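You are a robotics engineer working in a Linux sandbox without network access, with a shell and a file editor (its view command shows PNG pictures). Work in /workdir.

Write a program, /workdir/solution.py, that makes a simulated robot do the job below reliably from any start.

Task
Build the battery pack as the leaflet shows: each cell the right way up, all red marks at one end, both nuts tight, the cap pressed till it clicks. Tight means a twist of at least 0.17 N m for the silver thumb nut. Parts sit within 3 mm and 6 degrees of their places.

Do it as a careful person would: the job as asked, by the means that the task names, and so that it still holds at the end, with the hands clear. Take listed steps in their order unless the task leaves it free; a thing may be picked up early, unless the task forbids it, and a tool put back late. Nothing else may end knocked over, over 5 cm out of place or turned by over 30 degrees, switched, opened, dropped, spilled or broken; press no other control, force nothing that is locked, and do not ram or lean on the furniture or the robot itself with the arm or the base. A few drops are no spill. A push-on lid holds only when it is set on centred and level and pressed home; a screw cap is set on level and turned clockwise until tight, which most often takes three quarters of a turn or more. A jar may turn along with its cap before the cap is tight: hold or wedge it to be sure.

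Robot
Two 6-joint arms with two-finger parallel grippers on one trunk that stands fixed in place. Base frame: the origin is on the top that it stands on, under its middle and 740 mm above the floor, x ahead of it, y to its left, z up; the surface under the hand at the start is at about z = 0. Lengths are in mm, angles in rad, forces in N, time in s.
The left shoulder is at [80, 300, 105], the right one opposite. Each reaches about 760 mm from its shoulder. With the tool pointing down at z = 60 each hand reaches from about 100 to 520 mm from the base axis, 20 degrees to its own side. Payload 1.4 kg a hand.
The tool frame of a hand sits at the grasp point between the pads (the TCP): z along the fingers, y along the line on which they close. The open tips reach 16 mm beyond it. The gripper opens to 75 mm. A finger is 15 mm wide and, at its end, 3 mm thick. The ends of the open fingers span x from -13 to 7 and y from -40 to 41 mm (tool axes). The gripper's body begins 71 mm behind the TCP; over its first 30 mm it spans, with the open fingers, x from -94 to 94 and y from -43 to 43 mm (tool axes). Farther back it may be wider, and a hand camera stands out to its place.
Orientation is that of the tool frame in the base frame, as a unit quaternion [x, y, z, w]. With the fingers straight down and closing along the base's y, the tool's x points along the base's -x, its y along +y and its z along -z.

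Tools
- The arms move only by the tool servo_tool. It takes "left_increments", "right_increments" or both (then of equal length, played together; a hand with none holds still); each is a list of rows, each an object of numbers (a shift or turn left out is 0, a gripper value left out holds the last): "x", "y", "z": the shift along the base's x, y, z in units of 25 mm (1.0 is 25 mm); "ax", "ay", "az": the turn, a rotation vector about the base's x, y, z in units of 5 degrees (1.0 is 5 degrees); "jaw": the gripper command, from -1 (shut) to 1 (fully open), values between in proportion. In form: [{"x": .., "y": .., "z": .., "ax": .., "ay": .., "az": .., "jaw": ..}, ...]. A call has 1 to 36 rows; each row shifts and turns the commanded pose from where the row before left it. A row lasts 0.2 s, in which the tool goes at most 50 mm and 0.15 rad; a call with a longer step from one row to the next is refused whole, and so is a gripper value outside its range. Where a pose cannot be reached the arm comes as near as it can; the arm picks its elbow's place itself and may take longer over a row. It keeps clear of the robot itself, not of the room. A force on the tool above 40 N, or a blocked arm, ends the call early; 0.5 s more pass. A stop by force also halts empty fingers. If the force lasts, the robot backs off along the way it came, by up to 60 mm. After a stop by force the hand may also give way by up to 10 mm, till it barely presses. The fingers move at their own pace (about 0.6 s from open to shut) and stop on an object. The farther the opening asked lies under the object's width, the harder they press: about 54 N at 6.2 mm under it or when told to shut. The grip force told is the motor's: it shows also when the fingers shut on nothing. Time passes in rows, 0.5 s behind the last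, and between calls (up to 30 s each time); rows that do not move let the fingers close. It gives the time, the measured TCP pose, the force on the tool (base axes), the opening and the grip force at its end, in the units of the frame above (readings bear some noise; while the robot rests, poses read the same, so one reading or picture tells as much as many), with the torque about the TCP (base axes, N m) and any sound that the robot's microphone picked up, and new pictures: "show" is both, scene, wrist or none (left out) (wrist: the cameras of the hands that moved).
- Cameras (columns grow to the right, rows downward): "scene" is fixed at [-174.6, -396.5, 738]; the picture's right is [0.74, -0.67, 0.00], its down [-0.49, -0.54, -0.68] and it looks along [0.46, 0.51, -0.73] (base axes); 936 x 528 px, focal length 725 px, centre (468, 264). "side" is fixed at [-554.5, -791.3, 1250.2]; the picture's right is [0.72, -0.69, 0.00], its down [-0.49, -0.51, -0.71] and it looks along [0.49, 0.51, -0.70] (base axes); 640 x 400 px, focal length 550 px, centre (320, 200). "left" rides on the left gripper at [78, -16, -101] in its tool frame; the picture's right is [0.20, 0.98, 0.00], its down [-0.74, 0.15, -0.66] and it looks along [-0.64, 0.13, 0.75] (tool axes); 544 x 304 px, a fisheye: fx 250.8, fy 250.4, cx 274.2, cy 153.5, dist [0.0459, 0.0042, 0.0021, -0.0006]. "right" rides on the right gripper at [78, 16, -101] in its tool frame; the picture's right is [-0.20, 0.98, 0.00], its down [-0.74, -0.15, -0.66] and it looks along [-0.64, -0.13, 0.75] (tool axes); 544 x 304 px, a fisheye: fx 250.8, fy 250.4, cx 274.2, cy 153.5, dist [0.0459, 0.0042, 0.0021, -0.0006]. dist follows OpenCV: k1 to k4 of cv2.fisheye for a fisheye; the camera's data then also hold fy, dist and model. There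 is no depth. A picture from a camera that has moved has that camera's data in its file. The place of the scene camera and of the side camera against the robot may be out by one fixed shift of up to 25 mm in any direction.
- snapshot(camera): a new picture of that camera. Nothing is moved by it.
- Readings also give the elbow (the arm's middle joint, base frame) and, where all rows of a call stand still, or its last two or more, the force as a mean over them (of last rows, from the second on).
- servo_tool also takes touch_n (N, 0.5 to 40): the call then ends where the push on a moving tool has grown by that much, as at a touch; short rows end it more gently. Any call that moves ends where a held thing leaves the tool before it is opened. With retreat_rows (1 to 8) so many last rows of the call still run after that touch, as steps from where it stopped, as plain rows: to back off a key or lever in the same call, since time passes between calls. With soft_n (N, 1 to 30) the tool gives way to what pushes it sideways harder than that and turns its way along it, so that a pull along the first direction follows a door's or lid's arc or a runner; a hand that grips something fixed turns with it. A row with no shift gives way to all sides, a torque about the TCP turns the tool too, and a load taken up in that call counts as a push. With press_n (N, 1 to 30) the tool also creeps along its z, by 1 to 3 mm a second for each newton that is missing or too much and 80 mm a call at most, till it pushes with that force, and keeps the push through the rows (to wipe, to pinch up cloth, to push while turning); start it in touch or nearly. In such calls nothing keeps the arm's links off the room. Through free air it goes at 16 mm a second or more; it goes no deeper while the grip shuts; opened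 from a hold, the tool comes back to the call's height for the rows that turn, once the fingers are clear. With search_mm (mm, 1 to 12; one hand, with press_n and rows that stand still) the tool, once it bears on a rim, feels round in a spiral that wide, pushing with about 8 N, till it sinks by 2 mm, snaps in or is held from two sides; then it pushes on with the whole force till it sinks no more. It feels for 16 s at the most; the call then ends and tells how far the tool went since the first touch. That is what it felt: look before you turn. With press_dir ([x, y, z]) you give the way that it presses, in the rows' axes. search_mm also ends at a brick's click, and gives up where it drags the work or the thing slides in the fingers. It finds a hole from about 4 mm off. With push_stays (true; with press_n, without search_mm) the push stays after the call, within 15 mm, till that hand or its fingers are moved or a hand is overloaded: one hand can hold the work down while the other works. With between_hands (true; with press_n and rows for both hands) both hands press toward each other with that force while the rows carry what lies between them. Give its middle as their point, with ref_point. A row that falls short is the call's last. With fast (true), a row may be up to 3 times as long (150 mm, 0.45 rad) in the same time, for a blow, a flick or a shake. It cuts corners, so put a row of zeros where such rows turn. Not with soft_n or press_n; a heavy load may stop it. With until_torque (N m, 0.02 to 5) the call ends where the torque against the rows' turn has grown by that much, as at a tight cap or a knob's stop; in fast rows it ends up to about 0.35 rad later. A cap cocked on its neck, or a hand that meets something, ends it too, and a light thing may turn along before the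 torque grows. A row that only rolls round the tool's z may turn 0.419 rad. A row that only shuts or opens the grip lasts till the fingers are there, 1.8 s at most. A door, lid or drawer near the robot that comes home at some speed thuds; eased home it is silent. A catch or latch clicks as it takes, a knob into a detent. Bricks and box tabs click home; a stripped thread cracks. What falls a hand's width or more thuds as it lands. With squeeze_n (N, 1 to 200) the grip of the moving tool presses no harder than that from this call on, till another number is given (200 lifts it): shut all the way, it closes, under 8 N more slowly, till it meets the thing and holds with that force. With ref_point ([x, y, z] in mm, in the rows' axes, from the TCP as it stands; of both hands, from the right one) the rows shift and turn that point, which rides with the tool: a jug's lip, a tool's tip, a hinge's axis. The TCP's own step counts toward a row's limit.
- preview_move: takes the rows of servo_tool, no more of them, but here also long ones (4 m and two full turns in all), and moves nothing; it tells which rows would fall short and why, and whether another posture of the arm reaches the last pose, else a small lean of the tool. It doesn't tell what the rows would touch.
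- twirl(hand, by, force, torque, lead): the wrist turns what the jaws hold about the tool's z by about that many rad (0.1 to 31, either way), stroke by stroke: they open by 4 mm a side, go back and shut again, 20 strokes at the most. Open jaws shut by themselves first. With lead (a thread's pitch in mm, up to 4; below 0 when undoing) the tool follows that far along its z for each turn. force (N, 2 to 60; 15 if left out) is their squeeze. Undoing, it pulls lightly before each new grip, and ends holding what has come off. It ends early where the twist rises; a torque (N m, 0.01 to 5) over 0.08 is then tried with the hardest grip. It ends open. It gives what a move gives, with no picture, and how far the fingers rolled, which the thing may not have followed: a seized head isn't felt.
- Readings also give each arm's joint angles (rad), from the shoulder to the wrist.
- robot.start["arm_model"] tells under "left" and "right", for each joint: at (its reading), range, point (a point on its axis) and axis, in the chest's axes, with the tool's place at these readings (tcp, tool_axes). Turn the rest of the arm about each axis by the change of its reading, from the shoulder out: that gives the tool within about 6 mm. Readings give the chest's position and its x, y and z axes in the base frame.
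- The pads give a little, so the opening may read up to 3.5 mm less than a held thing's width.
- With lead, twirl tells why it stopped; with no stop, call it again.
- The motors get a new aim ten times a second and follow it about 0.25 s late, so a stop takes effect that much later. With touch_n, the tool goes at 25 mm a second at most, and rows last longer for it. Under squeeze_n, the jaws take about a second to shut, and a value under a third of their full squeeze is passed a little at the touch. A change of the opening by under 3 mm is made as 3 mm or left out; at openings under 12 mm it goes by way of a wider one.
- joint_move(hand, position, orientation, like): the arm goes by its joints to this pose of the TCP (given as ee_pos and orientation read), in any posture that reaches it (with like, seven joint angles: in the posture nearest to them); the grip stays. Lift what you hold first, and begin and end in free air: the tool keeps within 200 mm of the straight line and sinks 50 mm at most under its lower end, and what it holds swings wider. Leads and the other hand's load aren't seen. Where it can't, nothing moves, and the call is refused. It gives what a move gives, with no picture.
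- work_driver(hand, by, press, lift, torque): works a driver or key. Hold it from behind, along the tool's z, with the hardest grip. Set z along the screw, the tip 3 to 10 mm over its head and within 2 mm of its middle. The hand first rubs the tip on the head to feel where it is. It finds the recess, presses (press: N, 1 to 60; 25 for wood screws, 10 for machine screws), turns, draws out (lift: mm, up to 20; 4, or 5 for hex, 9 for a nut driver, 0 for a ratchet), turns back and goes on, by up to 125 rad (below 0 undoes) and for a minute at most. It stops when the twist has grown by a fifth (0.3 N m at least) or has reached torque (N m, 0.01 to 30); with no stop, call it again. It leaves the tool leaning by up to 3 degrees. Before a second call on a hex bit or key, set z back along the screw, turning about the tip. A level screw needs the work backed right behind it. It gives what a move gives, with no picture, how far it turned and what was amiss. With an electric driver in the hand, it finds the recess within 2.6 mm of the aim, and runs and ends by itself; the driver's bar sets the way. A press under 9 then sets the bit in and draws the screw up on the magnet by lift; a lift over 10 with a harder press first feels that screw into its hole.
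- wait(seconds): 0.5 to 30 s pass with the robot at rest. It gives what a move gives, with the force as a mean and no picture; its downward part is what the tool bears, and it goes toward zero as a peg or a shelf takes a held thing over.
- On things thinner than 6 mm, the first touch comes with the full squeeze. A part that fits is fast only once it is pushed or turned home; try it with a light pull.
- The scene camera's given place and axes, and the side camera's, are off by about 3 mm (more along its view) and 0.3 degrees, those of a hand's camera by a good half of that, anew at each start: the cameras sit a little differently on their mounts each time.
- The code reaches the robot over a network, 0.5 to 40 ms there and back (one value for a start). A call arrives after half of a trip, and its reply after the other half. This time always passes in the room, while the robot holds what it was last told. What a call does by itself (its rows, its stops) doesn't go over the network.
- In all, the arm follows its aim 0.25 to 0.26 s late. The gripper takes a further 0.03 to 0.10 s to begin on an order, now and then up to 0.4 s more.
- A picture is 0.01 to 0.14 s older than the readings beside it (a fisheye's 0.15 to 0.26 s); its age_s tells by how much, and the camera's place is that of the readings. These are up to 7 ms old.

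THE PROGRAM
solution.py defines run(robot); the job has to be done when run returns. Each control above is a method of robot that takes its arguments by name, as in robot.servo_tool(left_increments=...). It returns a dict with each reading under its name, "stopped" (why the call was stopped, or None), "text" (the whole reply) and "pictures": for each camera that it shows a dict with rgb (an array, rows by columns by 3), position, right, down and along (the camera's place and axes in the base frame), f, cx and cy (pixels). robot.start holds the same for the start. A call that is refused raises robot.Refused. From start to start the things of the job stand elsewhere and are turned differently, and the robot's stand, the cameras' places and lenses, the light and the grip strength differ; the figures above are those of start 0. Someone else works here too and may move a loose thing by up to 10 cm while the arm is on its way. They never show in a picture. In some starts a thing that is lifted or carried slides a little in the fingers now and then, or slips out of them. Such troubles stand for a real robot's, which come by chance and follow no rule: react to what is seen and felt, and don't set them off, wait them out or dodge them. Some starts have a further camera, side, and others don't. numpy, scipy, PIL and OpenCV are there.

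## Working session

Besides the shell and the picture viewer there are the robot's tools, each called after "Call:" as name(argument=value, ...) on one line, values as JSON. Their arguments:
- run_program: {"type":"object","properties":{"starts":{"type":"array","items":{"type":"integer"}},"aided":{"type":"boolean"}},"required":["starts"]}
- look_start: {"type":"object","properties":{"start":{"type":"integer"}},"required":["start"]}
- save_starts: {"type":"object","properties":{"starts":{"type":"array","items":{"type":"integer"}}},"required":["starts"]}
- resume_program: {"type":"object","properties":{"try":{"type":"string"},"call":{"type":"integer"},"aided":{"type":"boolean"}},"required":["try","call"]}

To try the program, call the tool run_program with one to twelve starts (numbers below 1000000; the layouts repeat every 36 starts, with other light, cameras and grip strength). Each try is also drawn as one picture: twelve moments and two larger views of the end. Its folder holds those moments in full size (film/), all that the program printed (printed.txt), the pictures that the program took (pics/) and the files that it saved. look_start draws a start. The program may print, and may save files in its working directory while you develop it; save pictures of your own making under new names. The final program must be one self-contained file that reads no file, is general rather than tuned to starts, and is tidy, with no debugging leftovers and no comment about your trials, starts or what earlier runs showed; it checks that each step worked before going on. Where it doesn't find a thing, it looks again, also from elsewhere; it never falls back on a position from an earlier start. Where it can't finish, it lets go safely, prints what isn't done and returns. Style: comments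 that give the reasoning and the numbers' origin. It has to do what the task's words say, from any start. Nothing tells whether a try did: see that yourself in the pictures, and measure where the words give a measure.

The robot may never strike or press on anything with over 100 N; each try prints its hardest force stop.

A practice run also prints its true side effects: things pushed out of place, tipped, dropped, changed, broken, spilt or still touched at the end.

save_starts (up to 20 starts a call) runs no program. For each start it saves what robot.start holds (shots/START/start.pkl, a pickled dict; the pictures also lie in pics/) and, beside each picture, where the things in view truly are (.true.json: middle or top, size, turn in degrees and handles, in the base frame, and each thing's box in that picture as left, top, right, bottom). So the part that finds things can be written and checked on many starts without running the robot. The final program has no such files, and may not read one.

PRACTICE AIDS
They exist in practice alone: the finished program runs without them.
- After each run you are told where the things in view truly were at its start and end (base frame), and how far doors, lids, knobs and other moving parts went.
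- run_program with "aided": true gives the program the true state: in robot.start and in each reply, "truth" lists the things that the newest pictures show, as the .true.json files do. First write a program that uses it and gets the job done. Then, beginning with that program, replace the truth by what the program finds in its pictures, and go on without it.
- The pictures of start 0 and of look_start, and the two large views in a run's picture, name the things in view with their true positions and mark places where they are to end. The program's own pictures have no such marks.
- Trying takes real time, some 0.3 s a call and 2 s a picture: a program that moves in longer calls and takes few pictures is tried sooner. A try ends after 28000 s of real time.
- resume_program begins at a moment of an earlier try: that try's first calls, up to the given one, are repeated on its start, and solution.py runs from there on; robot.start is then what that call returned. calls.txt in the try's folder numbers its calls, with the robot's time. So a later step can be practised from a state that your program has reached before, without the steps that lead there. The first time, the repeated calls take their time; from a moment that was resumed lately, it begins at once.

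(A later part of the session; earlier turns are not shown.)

```bash
cd /workdir && wc -l src/*.py && cat build.py && cat src/10_geometry.py src/20_solids.py src/30_views.py
```

```text
   177 src/10_geometry.py
    81 src/20_solids.py
   147 src/30_views.py
   211 src/35_shapes.py
   125 src/40_fit.py
   161 src/45_belief.py
   261 src/50_survey.py
   235 src/60_motion.py
   140 src/70_scene.py
   162 src/80_plan.py
   199 src/85_handle.py
    57 src/87_table.py
    86 src/88_fasten.py
  2042 total
import glob,sys,shutil
src=''.join(open(f).read().rstrip('\n')+'\n\n\n' for f in sorted(glob.glob('/workdir/src/*.py'))).rstrip('\n')+'\n'
open('/workdir/dev/lib.py','w').write(src)
if len(sys.argv)>1:
    if sys.argv[1]=='final': open('/workdir/solution.py','w').write(src)
    else: open('/workdir/solution.py','w').write(src+'\n\n'+''.join(open(f).read()+'\n' for f in sys.argv[1:]))
print(src.count('\n'),'lines')
import copy
import itertools

import cv2
import numpy as np
from scipy.spatial import ConvexHull
from scipy.spatial.transform import Rotation

RNG = np.random.default_rng(0)
DEG = np.pi / 180
HANDS = ("left", "right")
SIDE = {"left": 1, "right": -1}
OTHER = {"left": "right", "right": "left"}


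# ------------------------------------------------------------------ poses
# A pose is a 4 x 4 matrix, in mm. A twist is a shift and a rotation vector.

def rot(vector):
    return cv2.Rodrigues(np.asarray(vector, float))[0]


def rotvec(M):
    return Rotation.from_matrix(M[:3, :3]).as_rotvec()


def pose(R=np.eye(3), p=(0, 0, 0)):
    M = np.eye(4)
    M[:3, :3], M[:3, 3] = R, p
    return M


def shift(x=0, y=0, z=0):
    return pose(p=(x, y, z))


def turn(x=0, y=0, z=0):
    return pose(rot((x, y, z)))


def inv(M):
    return pose(M[:3, :3].T, -M[:3, :3].T @ M[:3, 3])


def carry(M, points):
    return np.asarray(points) @ M[:3, :3].T + M[:3, 3]


def exp(twist):
    return pose(rot(twist[3:]), twist[:3])


def log(M):
    return np.r_[M[:3, 3], rotvec(M)]


def skew(v):
    return np.array([[0, -v[2], v[1]], [v[2], 0, -v[0]], [-v[1], v[0], 0]])


def adjoint(M):
    """Takes a small twist in the axes of M to those that M is given in."""
    A = np.zeros((6, 6))
    A[:3, :3] = A[3:, 3:] = M[:3, :3]
    A[:3, 3:] = skew(M[:3, 3]) @ M[:3, :3]
    return A


def spread(*sigmas):
    """A twist's covariance from its scatter in mm and degrees."""
    return np.diag((np.array(sigmas) * (1, 1, 1, DEG, DEG, DEG)) ** 2)


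def spread_at(M, *sigmas):
    """The same for a scatter about another point and along its axes."""
    return adjoint(M) @ spread(*sigmas) @ adjoint(M).T


def blend(A, B, t):
    return pose(rot(t * rotvec(B @ inv(A))) @ A[:3, :3], A[:3, 3] + t * (B[:3, 3] - A[:3, 3]))


def unit(v):
    return v / (np.linalg.norm(v, axis=-1, keepdims=True) + 1e-12)


def heading(M):
    return np.arctan2(M[1, 0], M[0, 0])


def tilt(M):
    return np.arccos(np.clip(M[2, 2], -1, 1))


def grid(*axes):
    return np.stack(np.meshgrid(*axes, indexing="ij"), -1).reshape(-1, len(axes)).astype(float)


# -------------------------------------------------------------- kinematics
# Link lengths and joint ranges are those of robot.start["arm_model"]. The
# joints are base, shoulder, elbow, wrist pitch, wrist yaw and roll.

Q_LOW = np.array([-2.5, -1.536, -1.536, -1.536, -1.536, -2.06])
Q_HIGH = np.array([2.5, 2.06, 1.483, 1.536, 1.536, 2.06])
JOINT_AXIS = (2, 1, 1, 1, 2, 0)
LINK_SHIFT = ((0, 0, 0), (20, 0, 0), (0, 0, 264), (245, 0, 60), (74, 0, 0), (0, 0, 0))
TOOL = pose(rot((0, np.pi / 2, 0)), (166.3, 0, -44))
DOWN = turn(y=np.pi)


def arm_base(hand):
    return np.array([60, 300 * SIDE[hand], 105.0])


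def link_poses(q, hand):
    """The six links' poses and, last, the tool's."""
    M, out = pose(p=arm_base(hand)), []
    for angle, axis, step in zip(q, JOINT_AXIS, LINK_SHIFT):
        M = M @ pose(rot(np.eye(3)[axis] * angle), step)
        out.append(M)
    return out + [M @ TOOL]


def fk(q, hand):
    return link_poses(q, hand)[-1]


def ik(M, hand):
    """Joints for one tool pose or a stack of them, elbow up; NaN out of reach."""
    R = M[..., :3, :3]
    wrist = M[..., :3, 3] - R @ np.array([44, 0, 166.3]) - arm_base(hand)
    base = np.arctan2(wrist[..., 1], wrist[..., 0])
    c, s = np.cos(base), np.sin(base)
    ahead = c * R[..., 0, 2] + s * R[..., 1, 2]
    yaw = np.arcsin(np.clip(c * R[..., 1, 2] - s * R[..., 0, 2], -1, 1))
    pitch = (np.arctan2(-R[..., 2, 2], ahead) + np.pi / 2) % (2 * np.pi) - np.pi / 2
    u = np.hypot(wrist[..., 0], wrist[..., 1]) - 20 - 74 * np.cos(pitch)
    v = wrist[..., 2] + 74 * np.sin(pitch)
    upper, fore = 264, np.hypot(245, 60)
    cosine = (u * u + v * v - upper ** 2 - fore ** 2) / (2 * upper * fore)
    bend = np.arccos(np.where(np.abs(cosine) < 0.985, cosine, np.nan))
    shoulder = np.arctan2(u, v) - np.arctan2(fore * np.sin(bend), upper + fore * np.cos(bend))
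    elbow = bend - np.arctan2(245, 60)
    up = np.stack([c * np.sin(pitch), s * np.sin(pitch), np.cos(pitch)], -1)
    roll = np.arctan2((up * R[..., :, 1]).sum(-1), -(up * R[..., :, 0]).sum(-1))
    return np.stack([base, shoulder, elbow, pitch - shoulder - elbow, yaw, roll], -1)


def joint_room(q):
    """How far the nearest joint stop is, in rad; negative if there is no such posture."""
    return np.nan_to_num(np.minimum(q - Q_LOW, Q_HIGH - q).min(-1), nan=-1)


def joint_twists(q, hand):
    """The twist of the tool, in its own axes, for a unit turn of each joint."""
    *links, tool = link_poses(q, hand)
    return np.stack([adjoint(inv(tool) @ L)[:, 3 + axis] for L, axis in zip(links, JOINT_AXIS)], 1)


# Rough centres of mass (mm, link axes) and masses (kg): they only give the sag its shape.
LINK_MASSES = ((1, (0, 0, 132), 1.2), (2, (120, 0, 50), 1.0), (3, (55, 0, 30), 0.45),
               (4, (10, 0, 0), 0.4), (5, (85, 0, -10), 0.7))


def gravity_torques(q, hand):
    links, torque = link_poses(q, hand), np.zeros(6)
    for k, centre, mass in LINK_MASSES:
        at = carry(links[k], centre)
        for j in range(1, k + 1):
            arm, axis = at - links[j][:3, 3], links[j][:3, JOINT_AXIS[j]]
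            torque[j] += 0.00981 * mass * (arm[0] * axis[1] - arm[1] * axis[0])
    return torque


def read_pose(reply, hand):
    return pose(Rotation.from_quat(reply[hand + "_orientation"]).as_matrix(), reply[hand + "_ee_pos"])

# ------------------------------------------------------------------ solids

class Solid:
    """A convex body: it blocks sight lines and is kept clear of."""

    def __init__(self, corners):
        self.corners = np.asarray(corners, float)
        self.planes = np.unique(ConvexHull(self.corners).equations.round(6), axis=0)
        self.centre = (self.corners.min(0) + self.corners.max(0)) / 2
        self.radius = np.linalg.norm(self.corners - self.centre, axis=1).max()

    def distance(self, points):
        """Negative inside; outside, a lower bound on the distance."""
        return (points @ self.planes[:, :3].T + self.planes[:, 3]).max(-1)

    def blocks(self, eye, points, grow=0.0):
        a = self.planes[:, :3] @ eye + self.planes[:, 3] - grow
        b = points @ self.planes[:, :3].T + self.planes[:, 3] - grow
        t = a / np.where(np.abs(a - b) < 1e-9, 1e-9, a - b)
        enter = np.where((a > 0) & (b <= 0), t, 0).max(1)
        leave = np.where((a <= 0) & (b > 0), t, 1).min(1)
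        return (enter < leave) & ~((a > 0) & (b > 0)).any(1)

    def skin(self, step):
        """Points all over the surface, about a step apart."""
        out = []
        for a, b, c in self.corners[ConvexHull(self.corners).simplices]:
            n = int(max(np.linalg.norm(b - a), np.linalg.norm(c - a), np.linalg.norm(c - b)) / step) + 1
            w = grid(range(n + 1), range(n + 1)) / n
            w = w[w.sum(1) < 1.001]
            out.append(a + w[:, :1] * (b - a) + w[:, 1:] * (c - a))
        out = np.concatenate(out)
        return out[np.unique(np.round(out / (0.8 * step)), axis=0, return_index=True)[1]]


def cuboid(xs, ys, zs):
    return Solid(grid(xs, ys, zs))


def prism(x, y, r, zs, sides=10):
    angles = np.arange(sides) * 2 * np.pi / sides
    return Solid([(x + r * np.cos(a), y + r * np.sin(a), z) for a in angles for z in zs])


def hidden(eye, points, bodies, grow=0.0):
    """Which points the bodies, pairs of a pose and a solid, hide from the eye."""
    out = np.zeros(len(points), bool)
    rays = points - eye
    for M, solid in bodies:
        to = carry(M, solid.centre) - eye
        along = np.clip(rays @ to / (rays * rays).sum(1), 0, 1)
        near = ~out & (np.linalg.norm(along[:, None] * rays - to, axis=1) < solid.radius + grow + 1)
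        if near.any():
            back = inv(M)
            out[near] = solid.blocks(carry(back, eye), carry(back, points[near]), grow)
    return out


# Cuts through a finger as the cameras show it: z, least x, greatest x and thickness, in tool axes.
TIP = 16
FINGER_CUTS = ((TIP, -9, 6, 3), (0, -22, 6, 6), (-20, -42, 4, 13), (-40, -72, 2, 25), (-58, -94, 0, 28))
FINGERS = [(side, Solid([(x, side * y, z) for z, *xs, thick in cuts for x in xs for y in (0, thick)]))
           for side in (1, -1) for cuts in zip(FINGER_CUTS, FINGER_CUTS[1:])]
HAND_BODY = [cuboid((-90, -3), (-45, 45), (-110, -60)), prism(-44, 0, 32, (-175, -110)),
             cuboid((-20, 75), (-22, 22), (-126, -98))]
CAMERA_BOX = {hand: cuboid((66, 104), np.array([-22, 22]) - 16 * SIDE[hand], (-126, -82)) for hand in HANDS}
# Boxes round the links, by link number and in link axes.
ARM_BODY = ((0, cuboid((-40, 54), (-44, 44), (-105, 36))), (1, cuboid((-36, 36), (-42, 42), (-30, 300))),
            (2, cuboid((-35, 275), (-36, 36), (-30, 92))), (3, cuboid((-30, 105), (-40, 40), (-35, 75))))


def hand_solids(hand, width, camera=True):
    """Poses in tool axes and solids of a gripper opened to this width."""
    body = HAND_BODY + [CAMERA_BOX[hand]] if camera else HAND_BODY[:2]
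    return [(shift(y=side * width / 2), s) for side, s in FINGERS] + [(np.eye(4), s) for s in body]


def arm_solids(q, hand, width, camera=True):
    links = link_poses(q, hand)
    return ([(links[k], s) for k, s in ARM_BODY]
            + [(links[-1] @ M, s) for M, s in hand_solids(hand, width, camera)])
# ---------------------------------------------------------------- pictures

def ramp(x, zero, one):
    return np.clip((x - zero) / (one - zero), 0, 1)


def hues(low, high, saturation):
    """How far a colour lies in a band of hues (degrees) and is strong enough."""
    def grade(h, s, v):
        off = np.abs((h - (low + high) / 2 + 180) % 360 - 180) - (high - low) / 2
        return ramp(off, 6, 0) * ramp(s, saturation - 0.2, saturation) * ramp(s * v, 0.06, 0.14)
    return grade


def greys(low, high):
    def grade(h, s, v):
        return ramp(s * v, 0.22 + 0.1 * v, 0.1 + 0.1 * v) * ramp(v, low - 0.2, low) * ramp(v, high + 0.2, high)
    return grade


# Graded 0 to 1 from hue, saturation and value, with the bare table at value 1. The bands are wide,
# as the cameras differ and a bright one washes the colours out.
COLOURS = {
    "any": lambda h, s, v: np.ones_like(v),
    "red": hues(-18, 7, 0.45), "orange": hues(12, 34, 0.62), "copper": hues(10, 28, 0.55), "brass": hues(25, 60, 0.55),
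    "yellow": hues(43, 62, 0.72), "green": hues(115, 155, 0.35), "teal": hues(165, 195, 0.42),
    "blue": hues(208, 238, 0.42), "wood": hues(26, 46, 0.32),
    "black": greys(0, 0.5), "dark": greys(0, 0.9), "pale": greys(0.55, 9), "white": greys(1.2, 9),
    "table": lambda h, s, v: ramp(s, 0.2, 0.12) * ramp(v, 0.62, 0.72) * ramp(v, 1.35, 1.25),
    "light": lambda h, s, v: v * (1 - s), "bright": lambda h, s, v: v,
}
COLOUR_NAMES = list(COLOURS)


def sample(image, uv, method=cv2.INTER_LINEAR):
    flat = np.nan_to_num(uv).astype(np.float32).reshape(-1, 2)
    count = len(flat)
    flat = np.pad(flat, ((0, -count % 1024), (0, 0))).reshape(-1, 1024, 2)
    out = cv2.remap(image, flat, None, method, borderMode=cv2.BORDER_REPLICATE)
    return out.reshape((-1,) + image.shape[2:])[:count].reshape(uv.shape[:-1] + image.shape[2:])


def read_joints(reply, hand):
    """The joint readings are rounded and the pose is noisy; together they are better than either."""
    raw, side = reply[hand + "_joint angles"], SIDE[hand]
    q = np.array([-side * raw[0], raw[1], raw[3] - np.pi / 2, raw[4], side * (raw[5] - np.pi / 2), -side * raw[6]])
    J = joint_twists(q, hand)[:3]
    miss = carry(inv(fk(q, hand)), reply[hand + "_ee_pos"])
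    return q + J.T @ np.linalg.solve(J @ J.T + np.eye(3) * (0.25 / (0.04 * DEG)) ** 2, miss)


def camera_mount(reply, hand):
    picture = reply["pictures"][hand]
    u, _, vt = np.linalg.svd(np.array([picture[k] for k in ("right", "down", "along")]).T)
    return inv(read_pose(reply, hand)) @ pose(u @ vt, picture["position"])


class View:
    """A picture of a hand's fisheye camera, with the readings that go with it."""

    def __init__(self, reply, hand):
        picture = reply["pictures"][hand]
        self.hand, self.rgb = hand, np.ascontiguousarray(picture["rgb"])
        self.focal = np.array([picture["f"], picture["fy"]])
        self.centre = np.array([picture["cx"], picture["cy"]])
        self.dist = np.asarray(picture["dist"])
        self.size = np.array(self.rgb.shape[1::-1])
        self.joints = {h: read_joints(reply, h) for h in HANDS}
        self.widths = {h: reply[h + "_gripper_width"] for h in HANDS}
        self.camera = self.robot = self.white = None
        self.maps = {}

    def radius(self, angle):
        a, k = angle * angle, self.dist
        return angle * (1 + a * (k[0] + a * (k[1] + a * (k[2] + a * k[3]))))

    def pixels(self, local):
        r = np.hypot(local[..., 0], local[..., 1]) + 1e-9
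        return self.centre + self.focal * local[..., :2] * (self.radius(np.arctan2(r, local[..., 2])) / r)[..., None]

    def project(self, points):
        return self.pixels(carry(inv(self.camera), points))

    def rays(self, uv):
        """Unit sight lines in the camera's axes."""
        xy = (uv - self.centre) / self.focal
        r = np.linalg.norm(xy, axis=-1) + 1e-9
        table = np.linspace(0, 1.5, 300)
        angle = np.interp(r, self.radius(table), table)
        return np.concatenate([xy * (np.sin(angle) / r)[..., None], np.cos(angle)[..., None]], -1)

    def ground(self, uv, z=0.0):
        """Where sight lines meet a level plane; far off for those that do not."""
        rays, eye = self.rays(uv) @ self.camera[:3, :3].T, self.camera[:3, 3]
        return eye + rays * ((eye[2] - z) / np.maximum(-rays[..., 2:], 0.02))

    def inside(self, uv, border=3):
        """The lens leaves the picture's corners black, beyond 66 degrees."""
        return (((uv > border) & (uv < self.size - 1 - border)).all(-1)
                & (np.linalg.norm((uv - self.centre) / self.focal, axis=-1) < 1.15))

    def cached(self, key, make):
        if key not in self.maps:
            self.maps[key] = make()
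        return self.maps[key]

    def free(self):
        """Per pixel, 1 where the robot does not stand in the picture."""
        def make():
            w, h = self.size // 4
            uv = grid(np.arange(h) * 4 + 1.5, np.arange(w) * 4 + 1.5)[:, ::-1]
            far = carry(self.camera, 900 * self.rays(uv))
            clear = self.inside(uv, 0) & ~hidden(self.camera[:3, 3], far, self.robot, 2.5)
            return cv2.resize(clear.reshape(h, w).astype(np.float32), tuple(self.size))
        return self.cached("free", make)

    def dazzled(self):
        """Whether the camera is so bright that the table and white things look alike."""
        return self.white.max() > 215

    def balanced(self):
        """Colours scaled so that the bare table reads 1, 1, 1."""
        return self.cached("balanced", lambda: self.rgb.astype(np.float32) / self.white.astype(np.float32))

    def linear(self):
        """Blur mixes light, so edges lie in their true places once the gamma of 2.2 is undone."""
        return self.cached("linear", lambda: self.balanced() ** 2.2)

    def hsv(self):
        return self.cached("hsv", lambda: cv2.split(
            cv2.cvtColor(cv2.GaussianBlur(self.balanced(), (0, 0), 0.6), cv2.COLOR_RGB2HSV)))

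    def colour(self, name):
        return self.cached(name, lambda: COLOURS[name](*self.hsv()).astype(np.float32))


def table_colour(views):
    """The commonest greyish colour on the table in front of the robot."""
    found = []
    for view in views:
        points = np.c_[grid(np.arange(100, 460, 8), np.arange(-450, 600, 8)), np.zeros(45 * 132)]
        uv = view.project(points)
        found.append(sample(view.rgb, uv[view.inside(uv) & (sample(view.free(), uv) > 0.99)]))
    found = np.concatenate(found).astype(float)
    found = found[(found.min(1) > 0.72 * found.max(1)) & (found.min(1) > 45)]
    level = np.median(found.mean(1))
    return np.median(found[np.abs(found.mean(1) / level - 1) < 0.15], axis=0)
```

```bash
cd /workdir && cat src/35_shapes.py src/40_fit.py
```

```text
# ------------------------------------------------------------------ shapes

EX, EY, EZ = np.eye(3)
FLAT = np.zeros(3)


class Shape:
    """A part as the edges that a camera can see of it, and as solids.

    An edge sample has a place, a tangent, the way into its own face, that face's normal and the
    normal of the face beyond it, the colours on its two sides and which side is lighter (if known).
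    """

    def __init__(self):
        self.samples, self.tubes, self.solids, self.raised = [], [], [], []

    def edge(self, at, tangent, inward, normal, beyond, colour, outside="any", lighter=0, crease=True,
             window=(0, 0, 0, 0)):
        self.samples.append(np.r_[at, tangent, inward, normal, beyond, COLOUR_NAMES.index(colour),
                                  COLOUR_NAMES.index(outside), lighter, crease, window])

    def line(self, a, b, step, trim, *rest, **more):
        a, b = np.asarray(a, float), np.asarray(b, float)
        length = np.linalg.norm(b - a)
        count = max(2, int((length - 2 * trim) / step) + 1)
        for t in np.linspace(trim, length - trim, count) if length > 2 * trim + 1 else ():
            self.edge(a + t * unit(b - a), unit(b - a), *rest, **more)

    def box(self, xs, ys, zs, colour, step=7, trim=2.0, lighter=0, raised=False, crease=True):
        solid = cuboid(xs, ys, zs)
        (self.raised if raised else self.solids).append(solid)
        ends, axes = np.array([xs, ys, zs], float), np.eye(3)
        for face, other, run in itertools.permutations(range(3)):
            for i, j in itertools.product((0, 1), repeat=2):
                a, b = np.zeros(3), np.zeros(3)
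                a[face] = b[face] = ends[face, i]
                a[other] = b[other] = ends[other, j]
                a[run], b[run] = ends[run]
                beyond = axes[other] * (2 * j - 1)
                self.line(a, b, step, trim, -beyond, axes[face] * (2 * i - 1), beyond, colour,
                          lighter=lighter, crease=crease and face == 2)

    def patch(self, xs, ys, z, colour, outside, step=4, lighter=0):
        for x, sign in zip(xs, (1, -1)):
            self.line((x, ys[0], z), (x, ys[1], z), step, 2, sign * EX, EZ, FLAT, colour, outside, lighter)
        for y, sign in zip(ys, (1, -1)):
            self.line((xs[0], y, z), (xs[1], y, z), step, 2, sign * EY, EZ, FLAT, colour, outside, lighter)

    @staticmethod
    def ring(x, y, z, r, count):
        for angle in (np.arange(count) + 0.5) * 2 * np.pi / count:
            out = np.array([np.cos(angle), np.sin(angle), 0])
            yield np.array([x, y, z]) + r * out, np.cross(EZ, out), out

    def spot(self, x, y, z, r, colour, outside, count=8, lighter=0, up=1):
        for at, tangent, out in self.ring(x, y, z, r, count):
            self.edge(at, tangent, -out, up * EZ, FLAT, colour, outside, lighter)

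    def bore(self, x, y, zs, r, colour, count=12, lighter=1):
        """A hole right through: the near rim and, through it, the far wall's end."""
        for near, far, up in ((zs[1], zs[0], EZ), (zs[0], zs[1], -EZ)):
            for at, tangent, out in self.ring(x, y, near, r, count):
                self.edge(at, tangent, out, up, -out, colour, lighter=lighter, crease=False)
                self.edge(at + (far - near) * EZ, tangent, up, -out, -up, colour, lighter=lighter,
                          crease=False, window=(x, y, near, r - 0.7))

    def cylinder(self, x, y, zs, r, colour, count=16, ends=(True, True), step=6, lighter=0, raised=False):
        (self.raised if raised else self.solids).append(prism(x, y, r, zs))
        self.tubes += [(x, y, z, r, COLOUR_NAMES.index(colour), lighter)
                       for z in np.linspace(zs[0] + 2, zs[1] - 2, max(2, int((zs[1] - zs[0]) / step)))]
        for z, up, shown in zip(zs, (-EZ, EZ), ends):
            for at, tangent, out in self.ring(x, y, z, r, count) if shown else ():
                self.edge(at, tangent, -out, up, out, colour, lighter=lighter)
                self.edge(at, tangent, -up, out, up, colour, lighter=lighter, crease=False)

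    def done(self):
        self.samples, self.tubes = np.array(self.samples), np.array(self.tubes).reshape(-1, 6)
        self.solids += self.raised
        self.skin = np.concatenate([s.skin(4) for s in self.solids])
        self.corners = np.concatenate([s.corners for s in self.solids])
        return self

    def facing(self, eye):
        """The samples that face an eye given in the part's axes, with the cylinders' outlines."""
        s = self.samples.copy()
        sight = unit(eye - s[:, :3])
        crease = (sight * s[:, 12:15]).sum(1) > 0.03
        keep = ((sight * s[:, 9:12]).sum(1) > 0.03) & (~crease | (s[:, 18] > 0))
        s[crease, 16], s[crease, 17] = s[crease, 15], 0
        through = s[:, :2] + sight[:, :2] * ((s[:, 21] - s[:, 2]) / (sight[:, 2] + 1e-9))[:, None]
        keep &= (s[:, 22] == 0) | (np.linalg.norm(through - s[:, 19:21], axis=1) < s[:, 22])
        out, t = [s[keep]], self.tubes
        to = np.c_[eye[:2] - t[:, :2], np.zeros(len(t))]
        lean = (t[:, 3] / np.linalg.norm(to, axis=1))[:, None]
        for side in (1, -1):
            radial = unit(to) * lean + side * np.cross(EZ, unit(to)) * np.sqrt(np.abs(1 - lean ** 2))
            rows = np.zeros((len(t), s.shape[1]))
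            rows[:, :3], rows[:, 5], rows[:, 6:9] = t[:, :3] + t[:, 3:4] * radial, 1, -radial
            rows[:, 15], rows[:, 17] = t[:, 4], t[:, 5]
            # Seen nearly end on, a glossy side mirrors what is behind it and shows no outline.
            out.append(rows[np.linalg.norm(to, axis=1) > 0.45 * np.abs(eye[2] - t[:, 2]) + t[:, 3]])
        s = np.concatenate(out)
        lifted = s[:, :3] + 1.5 * unit(eye - s[:, :3])
        return s[~hidden(eye, lifted, [(np.eye(4), solid) for solid in self.raised], -0.6)]


# The sizes below were measured in the hand cameras' pictures. A part's origin is the middle of its
# underside (a cell's: its middle, with the red end up) and the red marks lie toward -x.
LONG, WIDE = (-70, 70), (-29, 29)
CELL_HOLES = [(x, y) for x in (-36, -12, 12, 36) for y in (-12, 12)]
STUDS = (-60, 60)
CASE_TOP, SLEEVE_TOP, STUD_TOP, SLOT_Y = 30, 62, 103, 25.4
CELL_RADIUS, CELL_HALF, PLUG_X = 9, 32.5, -12


def red_marks(shape, z, outside):
    for ys in ((13.5, 23.5), (-23.5, -13.5)):
        shape.patch((-68, -52), ys, z, "red", outside, step=3)


def case_shape():
    s = Shape()
    s.box(LONG, WIDE, (0, CASE_TOP), "dark", trim=6)
    red_marks(s, CASE_TOP, "dark")
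    for x, y in CELL_HOLES:
        for at, tangent, out in s.ring(x, y, CASE_TOP, 9.5, 12):
            s.edge(at, tangent, out, EZ, FLAT, "dark", lighter=1)
    for x in STUDS:
        s.cylinder(x, 0, (CASE_TOP, SLEEVE_TOP), 5.5, "dark", ends=(False, False), raised=True)
        s.cylinder(x, 0, (SLEEVE_TOP, STUD_TOP), 3, "any", count=8, ends=(False, True), raised=True)
    return s.done()


def cell_shape():
    s = Shape()
    s.cylinder(0, 0, (-CELL_HALF, 19.5), CELL_RADIUS, "teal", ends=(False, False), step=4)
    for at, tangent, out in s.ring(0, 0, -CELL_HALF, CELL_RADIUS, 16):
        s.edge(at, tangent, EZ, out, -EZ, "teal", crease=False)
    s.spot(0, 0, -CELL_HALF, 6.7, "any", "any", count=14, up=-1)
    s.cylinder(0, 0, (19.5, 32), CELL_RADIUS, "red", ends=(False, True), step=3)
    for at, tangent, out in s.ring(0, 0, 19.5, CELL_RADIUS, 16):
        s.edge(at, tangent, EZ, out, FLAT, "red", "teal")
    s.spot(0, 0, CELL_HALF, 4, "any", "red", count=10)
    return s.done()


def panel_shape():
    s = Shape()
    s.box((-45, 45), (-1, 1), (0, 50), "yellow", step=4, crease=False)
    return s.done()


def frame_shape():
    s = Shape()
    s.box(LONG, WIDE, (0, 5.3), "pale", trim=6, lighter=1)
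    for x, y in CELL_HOLES:
        s.bore(x, y, (0, 5.3), 9.5, "pale")
    for x in STUDS:
        s.bore(x, 0, (0, 5.3), 3.3, "pale", count=10)
    return s.done()


def board_shape():
    s = Shape()
    s.box(LONG, WIDE, (0, 3.5), "green", step=5, trim=5, crease=False)
    red_marks(s, 3.5, "green")
    for x in STUDS:
        s.bore(x, 0, (0, 3.5), 3.3, "green", count=10, lighter=0)
    for x in (-30, -18, -6, 6):
        s.patch((x - 4.5, x + 4.5), (5.7, 16.3), 5, "dark", "green", step=3)
    s.patch((24, 36), (-2, 10), 5, "dark", "green", step=3)
    return s.done()


def cover_shape():
    s = Shape()
    s.box(LONG, WIDE, (0, 9), "dark", step=5, trim=6)
    red_marks(s, 9, "dark")
    for x in STUDS:
        s.spot(x, 0, 9, 3.2, "dark", "dark", count=10, lighter=-1)
    s.box((PLUG_X - 7.8, PLUG_X + 7.8), (-3.8, 3.8), (9, 17.5), "brass", step=2.5, raised=True)
    return s.done()


def plate_shape(colour, half):
    s = Shape()
    s.box((-half, half), (-22.5, 22.5), (0, 2.2), "copper", step=4, trim=3, crease=False)
    s.box((2.5 - half, half - 2.5), (-16.7, 16.7), (2.2, 11.8), colour, step=4, raised=True)
    s.spot(0, 0, 12, 3.7, "brass", colour)
    return s.done()


def nut_shape():
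    s = Shape()
    s.cylinder(0, 0, (2, 12), 12.3, "any", count=28, step=3)      # it mirrors, so it may look dark too
    for z, up in ((0, -1), (12, 1)):
        s.spot(0, 0, z, 3.2, "any", "any", count=12, lighter=-1, up=up)
    return s.done()


def cap_shape():
    s = Shape()
    s.box((-10.7, 10.7), (-6.5, 6.5), (0, 13.7), "orange", step=2.5)
    return s.done()


SHAPES = {"case": case_shape(), "cell": cell_shape(), "panel": panel_shape(), "frame": frame_shape(),
          "board": board_shape(), "cover": cover_shape(), "red plate": plate_shape("red", 10),
          "black plate": plate_shape("dark", 10), "blue plate": plate_shape("blue", 22),
          "nut": nut_shape(), "cap": cap_shape()}
SLABS = ("frame", "board", "cover")
# ------------------------------------------------------ fitting to pictures

STEP = 0.5          # px between the samples of a profile across an edge
RACK = cuboid((-50, 50), (-50, 50), (0, 18))        # hides the foot of a standing cell or panel
GREY_IDS = [COLOUR_NAMES.index(name) for name in ("any", "dark", "pale")]


class Trace:
    """A shape's visible edges in one view, each with the picture's edges that lie across it."""

    def __init__(self, view, shape, M, blockers):
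        eye = view.camera[:3, 3]
        s = shape.facing(carry(inv(M), eye))
        self.view, self.possible = view, len(s)
        at = carry(M, s[:, :3])
        keep = view.inside(view.project(at)) & (carry(inv(view.camera), at)[:, 2] > 10)
        s, at = s[keep], at[keep]
        at = at + 2 * unit(eye - at)
        self.s = s[~hidden(eye, at, view.robot, 1.5) & ~hidden(eye, at, blockers, 0.3)]

    def lay(self, M):
        """Pixel, inward normal and the change across the edge for a twist of the part."""
        at, local = self.s[:, :3], inv(self.view.camera) @ M
        self.uv = self.view.pixels(carry(local, at))
        moves = np.stack([self.view.pixels(carry(local, at + 0.01 * e)) - self.uv for e in np.eye(3)], -1) / 0.01
        self.tangent = unit(np.einsum("nij,nj->ni", moves, self.s[:, 3:6]))
        normal = self.tangent[:, ::-1] * (-1, 1)
        across = np.einsum("ni,nij->nj", normal, moves)
        sign = np.sign((across * self.s[:, 6:9]).sum(1))[:, None]
        self.normal, across = normal * sign, across * sign
        self.J = np.c_[across, np.cross(at, across)]

    def scan(self, reach):
        """Offsets across each edge, and there the merit and exact place of any edge in the picture."""
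        offsets = np.arange(-reach - 2, reach + 2.01, STEP)
        uv = self.uv[:, None] + offsets[:, None] * self.normal[:, None]
        light = sum(sample(self.view.linear(), uv + t * self.tangent[:, None]) for t in (-1, 0, 1)) / 3

        def part(a, k):
            return a[:, 4 + k:a.shape[1] - 4 + k]

        slope = np.linalg.norm(part(light, 2) + part(light, 1) - part(light, -1) - part(light, -2), axis=2)
        contrast = part(light, 3) ** 0.4545 - part(light, -3) ** 0.4545
        merit = ramp(np.linalg.norm(contrast, axis=2), 0.06, 0.22)
        lighter = self.s[:, 17:18]
        merit *= (lighter == 0) | (lighter * contrast[..., 2] > 0)
        inner, outer = self.s[:, 15].astype(int), self.s[:, 16].astype(int)
        for k in set(inner) | set(outer):
            rows = (inner == k) | (outer == k)
            grade = sample(self.view.colour(COLOUR_NAMES[k]), uv[rows])
            within, without = part(grade, 4), part(grade, -4)
            own, beyond = (inner[rows] == k)[:, None], (outer[rows] == k)[:, None]
            # A coloured face must end at its outline; of a grey one that cannot be told.
            ends = own & (outer[rows] == 0)[:, None] & (k not in GREY_IDS)
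            merit[rows] *= (np.where(own, np.minimum(1, 1.5 * within), 1)
                            * np.where(beyond, np.minimum(1, 0.2 + 1.5 * without), 1)
                            * np.where(ends, 1 - 0.8 * without, 1))
        before, after = np.roll(slope, 1, 1), np.roll(slope, -1, 1)
        peak = (slope >= before) & (slope > after)
        peak[:, [0, -1]] = False
        exact = offsets[4:-4] + STEP * np.clip(0.5 * (before - after) / (before - 2 * slope + after - 1e-9), -1, 1)
        return merit * peak, exact


class Fit:
    """A part's pose as pictures show it, near a guess whose twist has the covariance `prior`."""

    def __init__(self, views, shape, guess, prior, blockers=(), blur=1.0):
        self.pose, self.information = guess, np.zeros((6, 6))
        self.quality = self.count = self.shown = 0
        if shape in (SHAPES["cell"], SHAPES["panel"]) and tilt(guess) < 0.5:
            blockers = list(blockers) + [(shift(*guess[:2, 3]), RACK)]
        self.traces = [t for t in (Trace(v, shape, guess, blockers) for v in views) if len(t.s) >= 6]
        if not self.traces:
            return
        spread = prior
        for _ in range(2):
            spread = self.search(spread, guess, prior)
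        self.traces = [t for t in (Trace(v, shape, self.pose, blockers) for v in views) if len(t.s) >= 6]
        for width in (1.5, 0.9) if self.traces else ():
            self.polish(guess, prior, width * blur)

    def lay(self):
        for trace in self.traces:
            trace.lay(self.pose)
        return np.concatenate([trace.J for trace in self.traces])

    def search(self, spread, guess, prior):
        """Draws twists at random, keeps those that put the most edges on edges, and narrows in."""
        J = self.lay()
        reach = int(np.clip(3 * np.sqrt(np.mean((J @ spread * J).sum(1))), 4, 26))
        peaks = np.concatenate([t.scan(reach)[0] for t in self.traces]).astype(np.float32)
        rows = RNG.permutation(len(J))[:260]
        J, peaks, start = J[rows], peaks[rows], log(inv(guess) @ self.pose)
        mean, cov, penalty = np.zeros(6), spread, np.linalg.inv(prior)
        for _ in range(5):
            width = max(0.8, 0.3 * np.sqrt(np.mean((J @ cov * J).sum(1))))
            soft = cv2.GaussianBlur(peaks, (0, 0), width / STEP, sigmaY=0.01) * (width / STEP * 2.5)
            soft = np.pad(np.minimum(soft, 1), ((0, 0), (1, 1)))
            twists = mean + RNG.standard_normal((500, 6)) @ np.linalg.cholesky(cov + 1e-12 * np.eye(6)).T
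            twists[0] = mean
            index = np.clip(np.rint((twists @ J.T + reach) / STEP).astype(int) + 1, 0, soft.shape[1] - 1)
            total = twists + start
            score = soft[np.arange(len(J)), index].mean(1) - 0.004 * (total @ penalty * total).sum(1)
            best = twists[np.argsort(-score)[:25]]
            mean, cov = best[:12].mean(0), 0.8 * np.cov(best.T) + 0.2 * cov
        self.pose = self.pose @ exp(mean)
        return 0.85 * cov + 0.15 * spread

    def polish(self, guess, prior, width):
        J = self.lay()
        merit, exact = (np.concatenate(a) for a in zip(*(t.scan(4) for t in self.traces)))
        pick = np.arange(len(J)), (merit * np.exp(-0.5 * (exact / (1.5 * width)) ** 2)).argmax(1)
        merit, offset = merit[pick], exact[pick]
        start, twist, penalty = log(inv(guess) @ self.pose), np.zeros(6), np.linalg.inv(prior)
        for _ in range(5):
            miss = offset - J @ twist
            weight = merit / (1 + (2 * miss / width) ** 2)
            # Neighbouring samples err alike, so each counts as if it were good to a pixel only.
            self.information = (J.T * weight) @ J
            twist = np.linalg.solve(self.information + penalty, (J.T * weight) @ offset - penalty @ start)
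        self.pose = self.pose @ exp(twist)
        self.offset, self.weight = offset - J @ twist, weight
        self.count, self.shown = len(J), len(J) / sum(t.possible for t in self.traces)
        self.quality = float(np.mean(merit * (np.abs(self.offset) < 1.2 * width)))
```

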